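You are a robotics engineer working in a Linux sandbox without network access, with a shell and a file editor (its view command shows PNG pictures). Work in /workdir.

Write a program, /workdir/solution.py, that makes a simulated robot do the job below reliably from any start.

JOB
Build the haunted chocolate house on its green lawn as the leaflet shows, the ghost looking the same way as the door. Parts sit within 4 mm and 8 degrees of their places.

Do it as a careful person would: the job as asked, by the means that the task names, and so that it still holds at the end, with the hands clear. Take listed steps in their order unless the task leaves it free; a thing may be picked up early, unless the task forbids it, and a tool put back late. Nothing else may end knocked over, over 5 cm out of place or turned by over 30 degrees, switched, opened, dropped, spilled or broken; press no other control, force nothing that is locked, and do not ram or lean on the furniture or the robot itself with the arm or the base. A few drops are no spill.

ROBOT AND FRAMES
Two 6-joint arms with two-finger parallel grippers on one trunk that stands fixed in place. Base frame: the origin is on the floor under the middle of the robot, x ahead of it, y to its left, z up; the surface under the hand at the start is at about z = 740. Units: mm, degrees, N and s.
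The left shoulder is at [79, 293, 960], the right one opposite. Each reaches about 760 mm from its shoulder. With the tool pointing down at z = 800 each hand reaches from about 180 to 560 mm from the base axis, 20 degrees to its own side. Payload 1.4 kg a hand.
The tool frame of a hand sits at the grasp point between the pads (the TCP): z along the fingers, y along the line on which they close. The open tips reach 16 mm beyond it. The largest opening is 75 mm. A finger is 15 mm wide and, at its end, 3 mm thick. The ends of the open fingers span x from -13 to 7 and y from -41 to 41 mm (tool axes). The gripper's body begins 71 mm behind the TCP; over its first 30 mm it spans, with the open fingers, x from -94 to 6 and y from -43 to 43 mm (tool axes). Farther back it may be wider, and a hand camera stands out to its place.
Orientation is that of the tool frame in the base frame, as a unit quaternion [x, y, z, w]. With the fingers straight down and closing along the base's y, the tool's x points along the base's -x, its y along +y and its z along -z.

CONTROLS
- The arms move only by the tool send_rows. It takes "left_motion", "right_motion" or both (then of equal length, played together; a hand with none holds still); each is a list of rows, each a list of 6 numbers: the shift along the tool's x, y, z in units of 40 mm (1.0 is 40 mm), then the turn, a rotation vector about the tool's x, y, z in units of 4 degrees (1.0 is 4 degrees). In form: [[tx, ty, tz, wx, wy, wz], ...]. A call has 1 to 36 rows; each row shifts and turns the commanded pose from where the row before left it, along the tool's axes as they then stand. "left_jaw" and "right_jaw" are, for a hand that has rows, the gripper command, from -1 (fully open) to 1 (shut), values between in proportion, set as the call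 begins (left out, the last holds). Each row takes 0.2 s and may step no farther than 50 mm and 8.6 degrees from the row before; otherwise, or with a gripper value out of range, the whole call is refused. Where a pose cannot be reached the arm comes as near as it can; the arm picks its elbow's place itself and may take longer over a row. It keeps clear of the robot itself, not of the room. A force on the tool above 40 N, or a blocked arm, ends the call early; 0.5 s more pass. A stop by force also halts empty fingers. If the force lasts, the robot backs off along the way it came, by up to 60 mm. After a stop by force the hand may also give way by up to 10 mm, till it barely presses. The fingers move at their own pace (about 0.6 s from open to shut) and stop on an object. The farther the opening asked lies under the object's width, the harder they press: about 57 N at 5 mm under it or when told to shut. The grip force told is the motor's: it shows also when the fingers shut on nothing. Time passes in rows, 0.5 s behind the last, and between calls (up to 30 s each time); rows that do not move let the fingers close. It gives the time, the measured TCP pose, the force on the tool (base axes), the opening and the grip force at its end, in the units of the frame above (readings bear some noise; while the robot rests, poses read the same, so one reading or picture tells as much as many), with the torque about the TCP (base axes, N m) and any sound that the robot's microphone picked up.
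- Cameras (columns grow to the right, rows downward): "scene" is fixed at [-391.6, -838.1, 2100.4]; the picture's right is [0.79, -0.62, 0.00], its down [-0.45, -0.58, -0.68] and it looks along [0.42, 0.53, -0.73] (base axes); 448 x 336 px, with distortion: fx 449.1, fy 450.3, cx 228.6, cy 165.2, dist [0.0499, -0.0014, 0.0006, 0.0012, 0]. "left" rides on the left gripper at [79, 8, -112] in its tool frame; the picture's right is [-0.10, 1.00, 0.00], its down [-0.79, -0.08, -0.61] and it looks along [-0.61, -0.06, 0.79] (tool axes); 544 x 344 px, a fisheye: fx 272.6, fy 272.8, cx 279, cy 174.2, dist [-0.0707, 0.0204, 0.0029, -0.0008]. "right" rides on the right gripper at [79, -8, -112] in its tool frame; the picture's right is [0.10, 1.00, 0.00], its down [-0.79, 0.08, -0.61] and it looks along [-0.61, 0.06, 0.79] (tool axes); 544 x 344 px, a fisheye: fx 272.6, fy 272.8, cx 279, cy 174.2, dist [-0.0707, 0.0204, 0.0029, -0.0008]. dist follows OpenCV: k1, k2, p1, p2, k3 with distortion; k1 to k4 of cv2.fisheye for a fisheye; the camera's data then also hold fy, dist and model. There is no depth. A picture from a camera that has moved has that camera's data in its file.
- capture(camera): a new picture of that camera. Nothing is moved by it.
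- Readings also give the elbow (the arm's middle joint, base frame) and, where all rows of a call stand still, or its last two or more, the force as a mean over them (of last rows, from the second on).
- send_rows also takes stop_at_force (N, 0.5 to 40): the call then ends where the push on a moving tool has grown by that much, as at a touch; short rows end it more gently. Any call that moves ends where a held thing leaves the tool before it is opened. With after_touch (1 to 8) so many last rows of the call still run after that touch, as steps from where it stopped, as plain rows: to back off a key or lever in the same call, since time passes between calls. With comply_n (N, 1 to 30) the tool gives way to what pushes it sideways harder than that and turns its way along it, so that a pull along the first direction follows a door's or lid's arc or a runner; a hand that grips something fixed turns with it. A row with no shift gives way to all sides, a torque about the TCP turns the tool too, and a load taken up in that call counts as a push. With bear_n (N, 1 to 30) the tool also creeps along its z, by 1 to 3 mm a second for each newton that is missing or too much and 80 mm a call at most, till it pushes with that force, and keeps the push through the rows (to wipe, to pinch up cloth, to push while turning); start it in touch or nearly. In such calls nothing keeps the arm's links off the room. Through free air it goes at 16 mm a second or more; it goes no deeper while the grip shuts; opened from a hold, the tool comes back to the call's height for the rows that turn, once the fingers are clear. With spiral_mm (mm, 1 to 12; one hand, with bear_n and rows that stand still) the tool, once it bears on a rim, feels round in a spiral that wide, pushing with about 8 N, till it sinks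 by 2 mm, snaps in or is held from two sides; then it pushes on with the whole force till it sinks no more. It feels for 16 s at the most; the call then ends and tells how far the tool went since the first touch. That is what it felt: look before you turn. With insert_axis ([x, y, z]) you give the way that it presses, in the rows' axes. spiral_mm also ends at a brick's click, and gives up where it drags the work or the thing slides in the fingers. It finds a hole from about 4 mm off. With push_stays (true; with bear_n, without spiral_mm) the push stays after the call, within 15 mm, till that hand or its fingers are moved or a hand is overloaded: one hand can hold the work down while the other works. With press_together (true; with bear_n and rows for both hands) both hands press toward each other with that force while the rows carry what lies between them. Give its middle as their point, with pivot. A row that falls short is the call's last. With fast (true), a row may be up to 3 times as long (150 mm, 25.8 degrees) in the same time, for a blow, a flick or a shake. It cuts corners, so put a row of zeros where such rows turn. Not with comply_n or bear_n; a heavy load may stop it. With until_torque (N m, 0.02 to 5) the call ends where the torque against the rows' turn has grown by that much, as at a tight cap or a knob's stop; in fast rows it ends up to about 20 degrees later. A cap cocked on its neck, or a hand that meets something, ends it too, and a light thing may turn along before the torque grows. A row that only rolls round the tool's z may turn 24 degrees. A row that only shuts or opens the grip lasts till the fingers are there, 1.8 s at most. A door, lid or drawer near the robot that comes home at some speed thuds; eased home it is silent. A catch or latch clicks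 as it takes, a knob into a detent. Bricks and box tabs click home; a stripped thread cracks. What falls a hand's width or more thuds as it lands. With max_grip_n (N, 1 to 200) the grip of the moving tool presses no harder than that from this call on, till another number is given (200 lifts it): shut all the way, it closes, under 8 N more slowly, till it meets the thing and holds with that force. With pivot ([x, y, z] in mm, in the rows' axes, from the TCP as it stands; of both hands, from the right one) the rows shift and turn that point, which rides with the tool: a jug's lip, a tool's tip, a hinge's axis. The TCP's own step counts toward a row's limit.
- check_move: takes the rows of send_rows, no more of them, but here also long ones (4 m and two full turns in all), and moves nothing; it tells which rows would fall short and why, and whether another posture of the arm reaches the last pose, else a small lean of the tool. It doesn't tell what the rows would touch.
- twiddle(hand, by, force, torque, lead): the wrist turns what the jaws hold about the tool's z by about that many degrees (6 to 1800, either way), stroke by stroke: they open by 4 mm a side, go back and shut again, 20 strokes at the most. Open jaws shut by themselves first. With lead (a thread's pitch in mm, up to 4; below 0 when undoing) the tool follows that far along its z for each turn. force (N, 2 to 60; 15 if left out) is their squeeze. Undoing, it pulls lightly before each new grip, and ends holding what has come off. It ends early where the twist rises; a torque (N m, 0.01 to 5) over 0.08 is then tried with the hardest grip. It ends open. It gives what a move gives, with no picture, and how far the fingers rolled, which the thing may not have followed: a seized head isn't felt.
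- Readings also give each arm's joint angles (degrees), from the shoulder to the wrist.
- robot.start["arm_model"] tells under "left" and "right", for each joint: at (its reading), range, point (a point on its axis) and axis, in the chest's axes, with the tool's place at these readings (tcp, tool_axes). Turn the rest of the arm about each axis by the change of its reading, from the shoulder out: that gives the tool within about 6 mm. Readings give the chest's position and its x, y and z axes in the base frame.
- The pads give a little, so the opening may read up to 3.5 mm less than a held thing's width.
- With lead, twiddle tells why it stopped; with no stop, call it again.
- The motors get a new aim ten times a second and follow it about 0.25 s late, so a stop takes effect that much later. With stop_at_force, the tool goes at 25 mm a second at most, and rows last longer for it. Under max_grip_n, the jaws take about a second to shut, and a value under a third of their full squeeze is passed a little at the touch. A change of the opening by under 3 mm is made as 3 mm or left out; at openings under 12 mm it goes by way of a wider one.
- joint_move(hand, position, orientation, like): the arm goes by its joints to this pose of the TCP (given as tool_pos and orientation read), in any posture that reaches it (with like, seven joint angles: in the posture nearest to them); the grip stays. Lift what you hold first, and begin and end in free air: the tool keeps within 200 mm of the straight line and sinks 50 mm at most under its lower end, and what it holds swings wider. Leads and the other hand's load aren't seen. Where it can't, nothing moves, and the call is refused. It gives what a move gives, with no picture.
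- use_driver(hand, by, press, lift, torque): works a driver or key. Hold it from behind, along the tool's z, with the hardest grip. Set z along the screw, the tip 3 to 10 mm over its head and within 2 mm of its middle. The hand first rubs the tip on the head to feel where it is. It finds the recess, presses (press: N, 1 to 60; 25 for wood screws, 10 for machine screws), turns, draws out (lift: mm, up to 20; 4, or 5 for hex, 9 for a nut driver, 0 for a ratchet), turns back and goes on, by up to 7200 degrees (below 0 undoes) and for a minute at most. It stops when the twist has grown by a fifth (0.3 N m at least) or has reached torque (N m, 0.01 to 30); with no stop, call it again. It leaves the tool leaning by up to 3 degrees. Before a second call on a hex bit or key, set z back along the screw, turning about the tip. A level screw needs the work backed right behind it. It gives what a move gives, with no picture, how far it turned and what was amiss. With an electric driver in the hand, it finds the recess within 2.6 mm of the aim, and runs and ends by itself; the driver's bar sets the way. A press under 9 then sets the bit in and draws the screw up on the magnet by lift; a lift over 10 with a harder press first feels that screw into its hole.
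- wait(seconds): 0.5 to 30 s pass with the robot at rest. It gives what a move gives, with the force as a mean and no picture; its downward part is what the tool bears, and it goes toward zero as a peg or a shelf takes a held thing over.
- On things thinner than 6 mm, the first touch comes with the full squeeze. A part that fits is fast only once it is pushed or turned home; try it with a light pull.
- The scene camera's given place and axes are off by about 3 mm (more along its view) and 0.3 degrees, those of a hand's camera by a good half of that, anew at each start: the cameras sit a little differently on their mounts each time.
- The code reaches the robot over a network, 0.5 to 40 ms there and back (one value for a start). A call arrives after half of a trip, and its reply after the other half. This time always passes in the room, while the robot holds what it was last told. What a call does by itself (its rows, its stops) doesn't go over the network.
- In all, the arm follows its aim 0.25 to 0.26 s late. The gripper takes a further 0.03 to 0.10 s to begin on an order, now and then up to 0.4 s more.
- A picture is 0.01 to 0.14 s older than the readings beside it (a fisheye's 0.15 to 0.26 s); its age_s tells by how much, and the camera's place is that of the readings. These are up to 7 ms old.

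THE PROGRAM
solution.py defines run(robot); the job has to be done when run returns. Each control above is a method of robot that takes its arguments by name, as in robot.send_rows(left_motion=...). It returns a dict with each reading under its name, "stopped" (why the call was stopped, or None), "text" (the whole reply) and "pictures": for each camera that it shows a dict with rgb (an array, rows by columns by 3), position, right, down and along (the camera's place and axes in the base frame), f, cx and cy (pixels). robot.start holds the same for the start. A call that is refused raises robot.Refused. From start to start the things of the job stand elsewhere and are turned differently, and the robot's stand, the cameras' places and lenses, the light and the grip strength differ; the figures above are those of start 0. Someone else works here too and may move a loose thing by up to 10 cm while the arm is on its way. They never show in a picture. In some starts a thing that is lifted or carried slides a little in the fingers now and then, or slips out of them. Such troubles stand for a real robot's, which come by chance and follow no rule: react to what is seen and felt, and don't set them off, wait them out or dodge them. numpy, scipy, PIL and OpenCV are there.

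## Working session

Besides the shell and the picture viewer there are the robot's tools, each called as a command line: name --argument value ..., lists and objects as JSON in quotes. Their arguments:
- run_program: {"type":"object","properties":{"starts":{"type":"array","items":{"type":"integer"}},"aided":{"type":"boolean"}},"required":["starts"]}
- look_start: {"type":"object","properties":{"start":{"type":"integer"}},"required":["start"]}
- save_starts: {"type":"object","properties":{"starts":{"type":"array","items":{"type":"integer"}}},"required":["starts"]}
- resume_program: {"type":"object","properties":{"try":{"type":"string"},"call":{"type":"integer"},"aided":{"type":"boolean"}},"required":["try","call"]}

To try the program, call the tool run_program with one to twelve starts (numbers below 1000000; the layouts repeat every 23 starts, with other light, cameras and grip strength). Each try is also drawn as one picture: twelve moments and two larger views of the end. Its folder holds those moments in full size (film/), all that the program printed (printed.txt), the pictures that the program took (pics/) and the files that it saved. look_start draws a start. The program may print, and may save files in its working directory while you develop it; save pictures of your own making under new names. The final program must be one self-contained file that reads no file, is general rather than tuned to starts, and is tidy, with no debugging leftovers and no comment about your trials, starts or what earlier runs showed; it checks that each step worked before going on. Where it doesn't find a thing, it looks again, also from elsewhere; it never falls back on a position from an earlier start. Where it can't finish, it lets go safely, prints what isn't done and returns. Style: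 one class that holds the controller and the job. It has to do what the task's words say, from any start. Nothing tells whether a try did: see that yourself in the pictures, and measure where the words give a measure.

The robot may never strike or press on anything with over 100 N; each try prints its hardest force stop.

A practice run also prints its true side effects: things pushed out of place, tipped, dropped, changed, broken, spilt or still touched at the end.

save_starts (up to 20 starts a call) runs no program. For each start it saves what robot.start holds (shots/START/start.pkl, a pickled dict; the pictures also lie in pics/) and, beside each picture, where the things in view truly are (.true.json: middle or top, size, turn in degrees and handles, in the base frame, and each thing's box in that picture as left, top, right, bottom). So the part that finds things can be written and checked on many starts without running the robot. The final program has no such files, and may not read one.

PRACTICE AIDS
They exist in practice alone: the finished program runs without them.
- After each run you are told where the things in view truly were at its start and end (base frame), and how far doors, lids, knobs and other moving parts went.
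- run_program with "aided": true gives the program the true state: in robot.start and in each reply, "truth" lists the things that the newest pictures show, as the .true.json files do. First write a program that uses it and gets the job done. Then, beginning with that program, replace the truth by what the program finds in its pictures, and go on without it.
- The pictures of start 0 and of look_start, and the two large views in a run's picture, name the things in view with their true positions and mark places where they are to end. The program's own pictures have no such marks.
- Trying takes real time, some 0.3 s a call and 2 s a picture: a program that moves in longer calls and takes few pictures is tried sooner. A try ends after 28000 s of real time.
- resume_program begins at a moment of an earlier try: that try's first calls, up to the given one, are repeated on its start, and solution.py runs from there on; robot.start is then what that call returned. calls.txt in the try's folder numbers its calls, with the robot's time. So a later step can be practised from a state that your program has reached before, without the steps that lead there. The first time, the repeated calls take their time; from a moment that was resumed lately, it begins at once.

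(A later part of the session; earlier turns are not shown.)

```bash
cd /workdir && ls && wc -l src/*.py && cat build.sh && cat src/p1.py
```

```text
a.py
asp.py
asp2.py
base.py
build.sh
cal.pkl
cal1.py
cal2.py
cal3.py
cam.py
cam2.py
carve.py
col.py
col2.py
colours.pkl
colplot.py
cr.py
cv.py
cw19.pkl
dl.sh
dp.py
dz.py
dz2.py
e1.py
e2.py
e3.py
e4.py
e5.py
ed.py
eg.py
ev.sh
evo.py
face.py
fake.py
fb.py
fb.sh
fc.py
fr.py
fs.py
geofit.py
geofit2.py
gf1.py
gf2.py
gf3.py
ghosts.pkl
ih.py
ii.py
in2.py
inn.py
ins.py
is.py
kin.py
lawnfit.pkl
lg.sh
lk.py
log.pkl
mk.sh
mo.py
montage.py
mv.py
mvd.py
obs.pkl
old
pics
pt.py
pt2.py
pt3.py
pt4.py
pt5.py
pt6.py
pt7.py
ptall.sh
pts.sh
reach.py
res.sh
rp.py
rpa.sh
rpc.py
rs.py
rt.py
runs
sb.py
shots
slip.py
solution.py
src
st.py
st1.py
start0
sup.py
sv.py
sv2.py
t1.py
t10.py
t11.py
t12.py
t2.py
t3.py
t4.py
t5.py
t6.py
t7.py
t8.py
t9.py
top.py
tr.py
truth.py
tt.py
tw.py
v
vt.py
wb.py
why.py
x1.py
x2.py
x3.py
x4.py
xdrop.py
zo.py
   231 src/dev.py
   494 src/p1.py
   699 src/p2.py
   547 src/p3.py
   630 src/p4.py
  2601 total
#!/bin/bash
# ./build.sh [dev]
cd /workdir; cat src/p1.py src/p2.py src/p3.py src/p4.py > solution.py
if [ -n "$1" ]; then cat src/dev.py >> solution.py; fi
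if [ -n "$2" ]; then cat $2 >> solution.py; fi
"""Builds the haunted chocolate house on its lawn.

The hand cameras match outlines of the parts' models to their pictures. One Kalman filter
keeps the places of all things together with the errors of both arms, so that a held part
and its hole are known relative to each other. Units: mm, degrees, N.
"""
import functools
import itertools
from types import SimpleNamespace as Record

import cv2
import numpy as np
from scipy import ndimage
from scipy.interpolate import BPoly
from scipy.spatial import ConvexHull
from scipy.spatial.transform import Rotation

# ---------------------------------------------------------------- poses

X, Y, Z = range(3)
TABLE, OPEN = 740.0, 75.0
DOWN = np.diag([-1.0, 1.0, -1.0, 1.0])


def turn(axis, degrees):
    angle = np.radians(degrees)
    pose = np.tile(np.eye(4), np.shape(angle) + (1, 1))
    i, j = (axis + 1) % 3, (axis + 2) % 3
    pose[..., i, i] = pose[..., j, j] = np.cos(angle)
    pose[..., j, i] = np.sin(angle)
    pose[..., i, j] = -np.sin(angle)
    return pose


def shift(x=0.0, y=0.0, z=0.0):
    pose = np.eye(4)
    pose[:3, 3] = x, y, z
    return pose


def as_pose(step):
    """The pose made by a shift and a rotation vector (six numbers)."""
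    pose = shift(*step[:3])
    pose[:3, :3] = Rotation.from_rotvec(step[3:], degrees=True).as_matrix()
    return pose


def as_step(pose):
    return np.r_[pose[:3, 3], Rotation.from_matrix(pose[:3, :3]).as_rotvec(degrees=True)]


def between(start, end):
    """The end pose in the start pose's frame."""
    return np.linalg.inv(start) @ end


def apply(pose, points):
    return points @ np.swapaxes(pose[..., :3, :3], -1, -2) + pose[..., None, :3, 3]


def adjoint(pose):
    """Carries a small step from a pose's own frame into the frame that it is given in."""
    matrix = np.zeros((6, 6))
    matrix[:3, :3] = matrix[3:, 3:] = pose[:3, :3]
    matrix[:3, 3:] = np.radians(np.cross(pose[:3, 3], pose[:3, :3].T).T)
    return matrix


def length(vectors):
    return np.linalg.norm(vectors, axis=-1)


def unit(vectors):
    return vectors / (length(vectors)[..., None] + 1e-12)


# ---------------------------------------------------------------- arms

SIDE = {'left': 1.0, 'right': -1.0}
OTHER = {'left': 'right', 'right': 'left'}
LOWER = np.array([-148.0, -88.0, 24.0, -88.0, 2.0, -118.0])
UPPER = np.array([173.0, 118.0, 175.0, 88.0, 178.0, 118.0])
JOINT_AXES = (Z, Y, Y, Y, X, Z)
UPPER_ARM, FOREARM, WRIST, STRETCH = 264.0, (245.0, 60.0), 74.0, 514.5
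WRIST_TO_TOOL = shift(-44.0, 0.0, -166.3) @ DOWN
CAMERA_PLACE = np.array([79.0, 7.7, -112.4])


def joint_signs(hand):
    return np.array([-SIDE[hand], 1, 1, 1, SIDE[hand], SIDE[hand]])


def arm_frames(hand, joints):
    """The frames of the six joints and of the tool."""
    angles = (np.asarray(joints) - [0, 0, 90, 90, 90, 0]) * joint_signs(hand)
    links = (shift(60, 300 * SIDE[hand], 960), shift(20), shift(z=UPPER_ARM),
             shift(FOREARM[0], 0, FOREARM[1]), shift(z=-WRIST), np.eye(4))
    frames = [np.eye(4)]
    for k, (link, axis) in enumerate(zip(links, JOINT_AXES)):
        frames.append(frames[-1] @ link @ turn(axis, angles[..., k]))
    return frames[1:] + [frames[-1] @ WRIST_TO_TOOL]


def arm_joints(hand, tool):
    """The joint angles for tool poses, elbow up; beyond reach the arm is straight."""
    side = SIDE[hand]
    wrist = tool @ np.linalg.inv(WRIST_TO_TOOL)
    x, y, z = np.moveaxis(wrist[..., :3, 3] - [60, 300 * side, 960], -1, 0)
    heading = np.degrees(np.arctan2(y, x))
    local = turn(Z, -heading) @ wrist
    swing = np.degrees(np.arcsin(np.clip(-local[..., 1, 2], -1, 1)))
    pitch = np.arctan2(local[..., 0, 2], local[..., 2, 2])
    roll = np.degrees(np.arctan2(local[..., 1, 0], local[..., 1, 1]))
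    out, up = np.hypot(x, y) - 20 + WRIST * np.sin(pitch), z + WRIST * np.cos(pitch)
    a, b, c = UPPER_ARM, np.hypot(*FOREARM), np.hypot(out, up)
    shoulder = np.degrees(np.arctan2(out, up) - np.arccos(np.clip((a * a + c * c - b * b) / (2 * a * c), -1, 1)))
    elbow = np.degrees(np.arccos(np.clip((c * c - a * a - b * b) / (2 * a * b), -1, 1)) + np.arctan2(*FOREARM[::-1]))
    return np.stack([-side * heading, shoulder, elbow, np.degrees(pitch) - shoulder - elbow + 180,
                     90 + side * swing, side * roll], -1)


def joint_room(joints):
    """Degrees left to the nearest joint limit, or millimetres to the arm's full stretch; negative beyond reach.

    A stretched arm bends its wrist less far, and the wrist has to stay in front of the shoulder's upright axis.
    """
    upper, fore, hand = np.moveaxis(np.radians(np.cumsum(joints[..., 1:4], -1)), -1, 0)
    out = UPPER_ARM * np.sin(upper) + FOREARM[0] * np.sin(fore) - FOREARM[1] * np.cos(fore)
    up = UPPER_ARM * np.cos(upper) + FOREARM[0] * np.cos(fore) + FOREARM[1] * np.sin(fore)
    return np.min([np.minimum(joints - LOWER, UPPER - joints).min(-1), STRETCH - np.hypot(out, up),
                   74 + 0.21 * joints[..., 2] - joints[..., 3], (out + WRIST * np.sin(hand) - 20) / 4], 0)


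# ---------------------------------------------------------------- pictures

# A shade is a brightness, red over green and blue over green, as logarithms less the table's.
# Each colour runs from its shade in the dark to its shade in the light, with a spread about that line.
COLOURS = {
    'table': ((-0.70, 0.04, -0.03), (0.08, -0.01, 0.01), (0.12, 0.025, 0.04)),
    'wood': ((-1.05, 0.14, -0.15), (-0.15, 0.05, 0.04), (0.15, 0.03, 0.06)),
    'green': ((-1.25, -0.70, -0.20), (-0.40, -0.60, 0.02), (0.17, 0.075, 0.06)),
    'moss': ((-1.90, -0.65, -0.25), (-1.20, -0.72, -0.20), (0.25, 0.14, 0.14)),
    'hole': ((-1.65, -0.62, -0.16), (-0.55, -0.16, 0.27), (0.42, 0.10, 0.09)),
    'grey': ((-1.40, 0.05, -0.04), (-0.10, -0.21, 0.33), (0.36, 0.045, 0.055)),
    'brown': ((-1.90, 0.30, -0.25), (-0.70, 0.06, 0.20), (0.22, 0.07, 0.13)),
    'yellow': ((-1.60, 0.18, -1.00), (-0.55, 0.06, -1.05), (0.20, 0.06, 0.24)),
    'orange': ((-1.30, 0.56, -1.05), (-0.18, 0.36, -0.22), (0.18, 0.05, 0.15)),
    'purple': ((-0.92, 0.23, 0.88), (-0.22, 0.02, 0.70), (0.20, 0.06, 0.16)),
    'cream': ((-0.55, -0.01, 0.03), (0.32, -0.14, 0.23), (0.14, 0.025, 0.035)),
    'paper': ((-0.15, -0.15, 0.27), (0.35, -0.17, 0.30), (0.12, 0.025, 0.035)),
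    'black': ((-1.70, -0.08, 0.18), (-0.85, -0.16, 0.31), (0.20, 0.045, 0.08)),
}
COLOUR = {name: index for index, name in enumerate(COLOURS)}
DARK, LIGHT, BLUR = np.array(list(COLOURS.values()), np.float32).transpose(1, 0, 2)
COLOUR_VOLUME = BLUR.prod(1) * (1 + length((LIGHT - DARK) / BLUR) / 2.5)
TO_SHADES = np.array([[1 / 3, 1, 0], [1 / 3, -1, -1], [1 / 3, 0, 1]], np.float32)
# What the lawn's green light, or the hand's shadow, may add to a shade.
TINTS = np.array([(0, 0, 0), (0, -0.22, -0.03), (0, -0.44, -0.06), (-0.55, 0, 0)], np.float32)
CONTRAST = np.array([0.25, 0.07, 0.10], np.float32)


def shades(rgb):
    return np.log(rgb + 6.0) @ TO_SHADES


def likeness(shade, colour):
    """From 1 for a colour's own shades down to 0 far from them."""
    offset, run = (shade - DARK[colour]) / BLUR[colour], (LIGHT[colour] - DARK[colour]) / BLUR[colour]
    share = (np.einsum('...k,...k', offset, run) / (run * run).sum(-1)).clip(0, 1)
    offset = offset - share[..., None] * run
    return 1 / (1 + np.einsum('...k,...k', offset, offset) / 12)


def bend(lens, angle):
    k, square = lens['dist'], angle * angle
    return 1 + square * (k[0] + square * (k[1] + square * (k[2] + square * k[3])))


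def to_pixels(lens, points):
    radius = np.hypot(points[..., 0], points[..., 1]) + 1e-9
    angle = np.minimum(np.arctan2(radius, points[..., 2]), 1.6)
    scale = (angle * bend(lens, angle) / radius)[..., None]
    return points[..., :2] * scale * (lens['f'], lens['fy']) + (lens['cx'], lens['cy'])


def to_rays(lens, pixels):
    flat = (pixels - (lens['cx'], lens['cy'])) / (lens['f'], lens['fy'])
    angle = radius = length(flat)
    for _ in range(4):
        angle = radius / bend(lens, angle)
    return np.concatenate([unit(flat) * np.sin(angle)[..., None], np.cos(angle)[..., None]], -1)


def sample(image, pixels):
    """An image's values at a table of pixels."""
    return np.concatenate([cv2.remap(image, rows, None, cv2.INTER_LINEAR, borderMode=cv2.BORDER_REPLICATE)
                           for rows in np.array_split(pixels.astype(np.float32), len(pixels) // 30000 + 1)])


# ---------------------------------------------------------------- models of the things

def box(xs, ys, zs):
    return np.array(list(itertools.product(xs, ys, zs)), float)


def plate(outline, front=-4.0, back=4.0, x=0.0):
    """An upright plate from the right half of its outline (x, z)."""
    return np.array([(x + side * u, y, z) for u, z in outline for side in (-1, 1) for y in (front, back)], float)


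def lathe(profile, x=0.0, y=0.0, sides=20):
    """A round body from its profile (radius, z)."""
    angles = np.arange(sides) * 2 * np.pi / sides
    grow = 1 + (np.pi / sides) ** 2 / 3
    return np.array([(x + r * grow * np.cos(a), y + r * grow * np.sin(a), z) for r, z in profile for a in angles])


def arc(radius, z, angles=(0, 22.5, 45, 67.5, 90), height=None):
    return [(radius * np.cos(a), z + (height or radius) * np.sin(a)) for a in np.radians(angles)]


def model(*bodies, marks=()):
    """Joins convex bodies and flat marks on them, each given as (corners, colour)."""
    planes, firsts, edges, faces, owners = [], [], [], [], []
    pieces = list(bodies) + list(marks)
    for index, (corners, _) in enumerate(pieces):
        hull = ConvexHull(corners)
        own, face = np.unique(np.round(hull.equations, 5), axis=0, return_inverse=True)
        face = face.ravel() + len(planes)
        firsts.append(len(planes))
        planes.extend(own)
        for i, k in itertools.product(range(len(face)), range(3)):
            if face[i] < face[hull.neighbors[i, k]]:
                edges.append(corners[np.delete(hull.simplices[i], k)])
                faces.append((face[i], face[hull.neighbors[i, k]]))
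                owners.append(index)
    corners = np.vstack([corners for corners, _ in bodies])
    middle = (corners.min(0) + corners.max(0)) / 2
    planes, edges, faces = np.array(planes), np.array(edges), np.array(faces)
    across = length(np.abs(edges[:, 1] - edges[:, 0]) - [0, 8, 0]) < 0.01
    centred = np.c_[planes[:, :3], planes @ np.r_[middle, 1]].astype(np.float32)
    return Record(walls=np.split(centred, firsts[1:])[:len(bodies)], half=(corners.max(0) - middle).astype(np.float32),
                  planes=planes, firsts=firsts, edges=edges, faces=faces, owners=np.array(owners),
                  sharp=across & (planes[faces, :3].prod(1).sum(1) < 0.85), thin=np.ptp(corners, axis=0).argmin(),
                  colours=np.array([COLOUR[colour] for _, colour in pieces]), bodies=len(bodies), pieces=pieces,
                  corners=corners, middle=middle, radius=length(corners - middle).max())


def slot(x, y, size_x, size_y, top):
    return box((x - size_x / 2, x + size_x / 2), (y - size_y / 2, y + size_y / 2), (top - 0.1, top + 0.02)), 'hole'


def socket(x, y, radius):
    return lathe([(radius, 15.9), (radius, 16.02)], x, y), 'hole'


def window(x, sill, top):
    return plate([(9.2, sill)] + arc(9.2, top - 9), -4.9, 4.9, x), 'yellow'


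def gripper_bodies(gap, grow=0.0):
    """The gripper's body and its fingers in the tool frame, the two tips last, grown on their outer sides."""
    sections = ((-68, -95, 10, 24), (-49, -95, 9, 19), (-38, -62, 9, 14), (-15, -36, 8, 6), (16 + grow, -8, 7, 3))
    bodies = [box((-95, 6 + 4 * grow), (-43 - grow, 43 + grow), (-106, -70 + 3 * grow))]
    for pair, side in itertools.product(zip(sections, sections[1:]), (-1, 1)):
        bodies.append(np.vstack([box((back, front + grow), side * (gap / 2 + np.array([0, thick + grow])), [z])
                                 for z, back, front, thick in pair]))
    return bodies


def dark(bodies):
    return model(*[(body, 'black') for body in bodies])


@functools.lru_cache(maxsize=None)
def gripper(gap):
    return dark(gripper_bodies(gap, 2.0))


def tab(half_width, colour='brown'):
    return plate([(half_width, 0), (half_width, 10)]), colour


def peg(radius, colour, height=10.0):
    return lathe([(radius, 0), (radius, height)]), colour


def roof_slope(side):
    outline = [(0, 58.7), (0, 65.5), (68, 3.7), (64.6, 0)]
    return np.array([(side * x, y, z) for x, z in outline for y in (-56, 56)], float), 'purple'


def at_tower_windows(points):
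    return np.abs(points[:, 2:] - (51, 91)).min(1) < 10


GABLE = (plate([(55, 9.5), (55, 68), (0, 118)]), 'brown'), tab(40)
MODELS = {
    'lawn': model(
        (box((-140, 140), (-100, 100), (0, 6)), 'grey'), (box((-125, 125), (-85, 85), (6, 15.98)), 'moss'),
        marks=[(box((-125, 125), (-85, 85), (15.9, 16)), 'green'),
               slot(-25, 63, 81, 9, 16), slot(-25, -19, 81, 9, 16), slot(-76, 22, 9, 53, 16), slot(26, 22, 9, 53, 16),
               slot(-96, -60, 27, 9, 16), slot(-54, -60, 27, 9, 16),
               socket(88, -48, 14.5), socket(28, -56, 11.5), socket(80, 32, 20.5)]),
    'block': model((box((-65, 65), (-115, 115), (0, 18)), 'wood')),
    'leaflet': model((np.vstack([plate([(210, 0)], -96.5, -94), plate([(210, 265)], 94, 96.5)]), 'paper')),
    'side wall': model((plate([(36, 9.5), (36, 64)]), 'brown'), tab(26),
                       marks=[window(-16, 25, 52), window(16, 25, 52)]),
    'moon gable': model(*GABLE, marks=[(plate(arc(20, 64, range(-90, 91, 18)), -4.6, 4.6), 'cream')]),
    'door gable': model(*GABLE, marks=[window(-35.5, 31, 56), window(35.5, 31, 56), window(0, 69, 92),
                                       (plate([(14, 11)] + arc(14, 38), -6.6, -4), 'orange')]),
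    'tombstone': model((plate([(15, 9.5)] + arc(15, 29)), 'grey'), tab(13, 'grey')),
    'roof': model(roof_slope(-1), roof_slope(1), (box((-9.6, 9.6), (-9.6, 9.6), (59, 91.8)), 'brown')),
    'tower': model((lathe([(19.9, 0), (19.9, 118)]), 'brown')),
    'spire': model((lathe([(22.8, 9), (22.8, 19), (1.6, 64.5)]), 'purple'), peg(13.5, 'purple', 9)),
    'ghost': model((lathe([(16.8, 9.5), (15, 20)]), 'cream'),
                   (lathe([(15, 20)] + arc(13.6, 43, height=15)), 'cream'), peg(14, 'cream')),
    'pumpkin': model((lathe([(12.5, 10), (17.4, 14), (19.6, 20), (19.6, 26), (16.6, 33.8), (9.5, 38.5)]), 'orange'),
                     peg(10.8, 'orange'), (lathe([(2.9, 38), (2.7, 45.6)], sides=8), 'green')),
    'fingertips': dark([tip - [0.7, 0, 1.5] for tip in gripper_bodies(OPEN)[-2:]]),
}


@functools.lru_cache(maxsize=None)
def surface(kind, count=200):
    """Points spread over a thing's surface, densely on the pumpkin's stem, with their outward normals and colours."""
    shape, hulls = MODELS[kind], [ConvexHull(corners) for corners, _ in MODELS[kind].pieces[:MODELS[kind].bodies]]
    triangles = np.vstack([hull.points[hull.simplices] for hull in hulls])
    colours = np.repeat(shape.colours[:shape.bodies], [len(hull.simplices) for hull in hulls])
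    areas = length(np.cross(triangles[:, 1] - triangles[:, 0], triangles[:, 2] - triangles[:, 0]))
    areas = np.cumsum(areas * np.where(colours == COLOUR['green'], 8, 1))
    chosen = np.searchsorted(areas, (np.arange(count) + 0.5) / count * areas[-1])
    points = (np.random.default_rng(0).dirichlet((1, 1, 1), count)[..., None] * triangles[chosen]).sum(1)
    normals = np.vstack([hull.equations[:, :3] for hull in hulls])[chosen]
    covers = np.maximum.reduceat((points + 0.3 * normals) @ shape.planes[:, :3].T + shape.planes[:, 3], shape.firsts, 1) < 0
    colours = np.where(covers.any(1), shape.colours[covers.argmax(1)], colours[chosen])
    colours[(kind == 'tower') & at_tower_windows(points)] = COLOUR['yellow']
    bare = ~covers[:, :shape.bodies].any(1)
    return points[bare].astype(np.float32), normals[bare].astype(np.float32), colours[bare]


def first_hits(shape, pose, rays):
    """How far rays from the origin run till they meet a model at a pose, and the piece that they meet."""
    depth, piece = np.full(len(rays), np.inf), np.zeros(len(rays), int)
    middle = apply(pose, shape.middle)[0]
    near = np.flatnonzero(length(middle - np.maximum(rays @ middle, 0)[:, None] * rays) < shape.radius + 1)
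    if len(near):
        normals = shape.planes[:, :3] @ pose[:3, :3].T
        rate = rays[near] @ normals.T + 1e-12
        reach = (normals @ pose[:3, 3] - shape.planes[:, 3]) / rate
        enter = np.maximum.reduceat(np.where(rate < 0, reach, 0.0), shape.firsts, axis=1)
        leave = np.minimum.reduceat(np.where(rate > 0, reach, np.inf), shape.firsts, axis=1)
        enter[enter >= leave] = np.inf
        depth[near], piece[near] = enter.min(1), enter.argmin(1)
    return depth, piece


def contour(shape, pose, lens, spacing=4.0):
    """Points on the outlines of a model's pieces and on a plate's corners, with their pixels and outward normals."""
    eye = np.linalg.inv(pose)[:, 3]
    sight = unit(eye[:3] - shape.edges.mean(1))
    slant = (shape.planes[shape.faces, :3] * sight[:, None]).sum(-1)
    crease = shape.sharp & (slant > 0.08).all(1)
    glancing = ((np.abs(shape.planes[shape.faces, Y]) > 0.999) & (slant > 0.01) & (slant < 0.14)).any(1)
    glancing |= (shape.owners >= shape.bodies) & (np.abs(sight[:, shape.thin]) < 0.25)
    shown = np.flatnonzero(((slant.prod(1) < 0) | crease) & ~glancing)
    ends = to_pixels(lens, apply(pose, shape.edges[shown]))
    counts = np.minimum(length(ends[:, 1] - ends[:, 0]) / spacing * np.where(shape.sharp[shown], 2, 1), 60)
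    counts = np.diff(np.floor(np.r_[0.5, 0.5 + np.cumsum(counts)])).astype(int)
    edge = np.repeat(shown, counts)
    share = (np.arange(len(edge)) - np.repeat(np.cumsum(counts) - counts, counts) + 0.5) / np.repeat(counts, counts)
    share = np.where(shape.sharp[edge], 0.12 + 0.76 * share, share)
    along = shape.edges[edge, 1] - shape.edges[edge, 0]
    points = shape.edges[edge, 0] + share[:, None] * along
    outward = unit(shape.planes[shape.faces[edge], :3].sum(1))
    pixels, ahead, outside = to_pixels(lens, apply(pose, np.stack([points, points + 0.05 * unit(along),
                                                                   points + 0.05 * outward])))
    normals = unit(ahead - pixels)[:, ::-1] * [1, -1]
    normals *= np.where(((outside - pixels) * normals).sum(1) < 0, -1, 1)[:, None]
    return points, pixels, normals, shape.owners[edge], crease[edge]


def pixel_rates(lens, pose, points):
    """How the points' pixels move with a small step of their frame: points by 2 by 6."""
    moved = np.stack([pose @ as_pose(step) for step in 0.02 * np.eye(6)])
    return (to_pixels(lens, apply(moved, points)) - to_pixels(lens, apply(pose, points))).transpose(1, 2, 0) / 0.02


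def find_edges(view, pixels, normals, inner, outer, reach):
    """Searches along the normals for the step from the inner to the outer colour (-1: any other).

    Returns how far out it lies and how well it shows, from 0 to 1.
    """
    offsets = np.arange(-reach - 2, reach + 2.1, 0.5)
    line = pixels[:, None] + offsets[:, None] * normals[:, None]
    across = (normals[:, ::-1] * [1, -1])[:, None]
    rgb = sum(sample(view.rgb, line + side * across) for side in (-1, 0, 1)) / 3
    shade = shades(rgb) - view.table
    inside, outside = shade[:, :-8], shade[:, 8:]
    step = (shade[:, 2:-6] - shade[:, 6:-2]) / CONTRAST
    fits_inside, fits_outside = (np.max([likeness(side - tint, colour[:, None]) for tint in TINTS], 0)
                                 for side, colour in ((inside, inner), (outside, outer)))
    fits_outside = np.where(outer[:, None] >= 0, fits_outside ** 2, 1 - 0.8 * likeness(outside, inner[:, None]) ** 3)
    strength = np.maximum((step * unit((inside - outside) / CONTRAST)).sum(-1), 0)
    peak = np.zeros(strength.shape, bool)
    peak[:, 1:-1] = (strength[:, 1:-1] >= strength[:, :-2]) & (strength[:, 1:-1] > strength[:, 2:])
    quality = peak * fits_inside ** 2 * fits_outside * strength ** 2 / (strength ** 2 + 1.0)
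    best = (quality * np.exp(-0.4 * (offsets[4:-4] / reach) ** 2)).argmax(1)
    rows = np.arange(len(best))
    window = rgb[rows[:, None], best[:, None] + np.arange(9)]
    direction = (step[rows, best] / CONTRAST) @ TO_SHADES.T / (window.mean(1) + 6)
    slope = np.maximum(-np.diff((window * direction[:, None]).sum(-1)), 0) ** 2 + 1e-12
    return offsets[best + 4] + slope @ np.arange(-1.75, 2, 0.5) / slope.sum(1), quality[rows, best]


# ---------------------------------------------------------------- clearances

def skin(corners, spacing):
    """Points all over a convex body, on its edges first."""
    shape = dark([corners])
    points = [np.linspace(a, b, int(2 * length(b - a) / spacing) + 2) for a, b in shape.edges]
    for a, b, c in corners[ConvexHull(corners).simplices]:
        count = int(2 * max(length(b - a), length(c - a)) / spacing) + 1
        points.append(a + np.array([(i, j) for i in range(count) for j in range(count - i)]) @ [b - a, c - a] / count)
    points = np.vstack(points)
    return np.vstack([corners, points[np.unique(points // spacing, axis=0, return_index=True)[1]]])


def hand_balls():
    """Balls that cover the shut hand: middle, radius, and which way each goes as the fingers open."""
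    balls = [(-44, 0, z, 30, 0) for z in (-120, -150, -180)] + [(x, 0, -126, 12, 0) for x in (0, 20, 40, 60)]
    balls += [(*corner, 11, 0) for corner in box((77, 93), (-13, 13), (-130, -115))]
    for index, body in enumerate(gripper_bodies(0.0)):
        side = np.sign(body[:, 1].mean()) if index else 0
        balls += [(*point, 0, side) for point in skin(body, 7 if body[:, 2].max() > 0 else 12)]
    return np.array(balls)


HAND = hand_balls()
HAND_BACK = HAND[HAND[:, 3] > 0]
SKINS = {kind: np.vstack([skin(corners, 10) for corners, _ in shape.pieces[:shape.bodies]])
         for kind, shape in MODELS.items() if kind != 'leaflet'}
# The robot's slab, its mast and the feet of its arms.
ROBOT_TRUNK = dark([box((-80, 165), (-440, 440), (795, 868)), box((-80, -12), (-35, 35), (868, 1400)),
                    *(lathe([(52, 868), (52, 1020)], 60, y, 8) for y in (-300, 300))])
LEAFLET_SPACE = dark([np.vstack([plate([(250, 0)], -100, 130), plate([(250, 270)], 92, 130)])])
UNSEEN_SPACE = dark([box((150, 900), (-700, 800), (TABLE, 875))])
# From the table's near edge: the drop before it, and the back corners, which hold other people's things.
DROP = dark([box((-400, 0), (-700, 800), (TABLE - 200, TABLE + 200))])
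BACK_CORNERS = dark([box((495, 800), (-800, -385), (TABLE, 835)), box((500, 800), (560, 900), (TABLE, 905))])
# The upper arm, the forearm, the wrist and the back of the hand, by the numbers of their frames.
LINKS = {1: dark([box((-50, 50), (-55, 55), (-40, 300))]), 2: dark([box((-45, 290), (-50, 50), (-45, 105))]),
         3: dark([box((-45, 80), (-45, 45), (-120, 40))]),
         6: dark([box((-78, -10), (-34, 34), (-215, -100)), box((-10, 105), (-26, 26), (-145, -105))])}
GRIPPER_BODY = dark(gripper_bodies(0.0)[:1])
UNSEEN_LEAFLET = dark([box((640, 1000), (-700, 800), (TABLE, 1010))])
WORK_AREA = (150, 800), (-470, 640)
FAR, NO_LOAD = 70.0, np.zeros((0, 3))


def distances(obstacles, points):
    """How far points lie from the nearest obstacle (a model with its pose), up to FAR."""
    columns = np.ascontiguousarray(points.reshape(-1, 3).T, np.float32)
    nearest = np.full(columns.shape[1], FAR, np.float32)
    low, high = columns.min(1), columns.max(1)
    for shape, pose in obstacles:
        middle = apply(pose, shape.middle)[0]
        if length(middle - middle.clip(low, high)) < shape.radius + FAR:
            local = pose[:3, :3].T.astype(np.float32) @ (columns - middle[:, None].astype(np.float32))
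            near = np.flatnonzero((np.abs(local) < shape.half[:, None] + FAR).all(0))
            local = local[:, near]
            for planes in shape.walls:
                nearest[near] = np.minimum(nearest[near], (planes[:, :3] @ local + planes[:, 3:]).max(0))
    return nearest.reshape(points.shape[:-1])


def grown(obstacles, margin):
    """Obstacles that count as so much larger on all sides."""
    return [(Record(**dict(vars(shape), walls=[planes - np.float32([0, 0, 0, margin]) for planes in shape.walls])), pose)
            for shape, pose in obstacles]


def hand_room(tools, gap, obstacles, load=NO_LOAD, floor=True):
    """The room that the table and the obstacles leave about a hand and its load at each of these poses."""
    points = apply(tools, np.vstack([HAND[:, :3] + HAND[:, 4:] * [0, gap / 2, 0], load]))
    room = np.minimum(distances(obstacles, points), points[..., 2] - TABLE * floor)
    return (room - np.r_[HAND[:, 3], np.zeros(len(load))]).min(-1)


def rim(shape):
    """Points about 15 mm apart round a model's foot."""
    x, y, _ = shape.corners.max(0)
    corners = np.array([(x, y, 0), (-x, y, 0), (-x, -y, 0), (x, -y, 0), (x, y, 0)])
    return np.vstack([np.linspace(a, b, int(length(b - a) / 15) + 2)[1:] for a, b in zip(corners, corners[1:])])
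```

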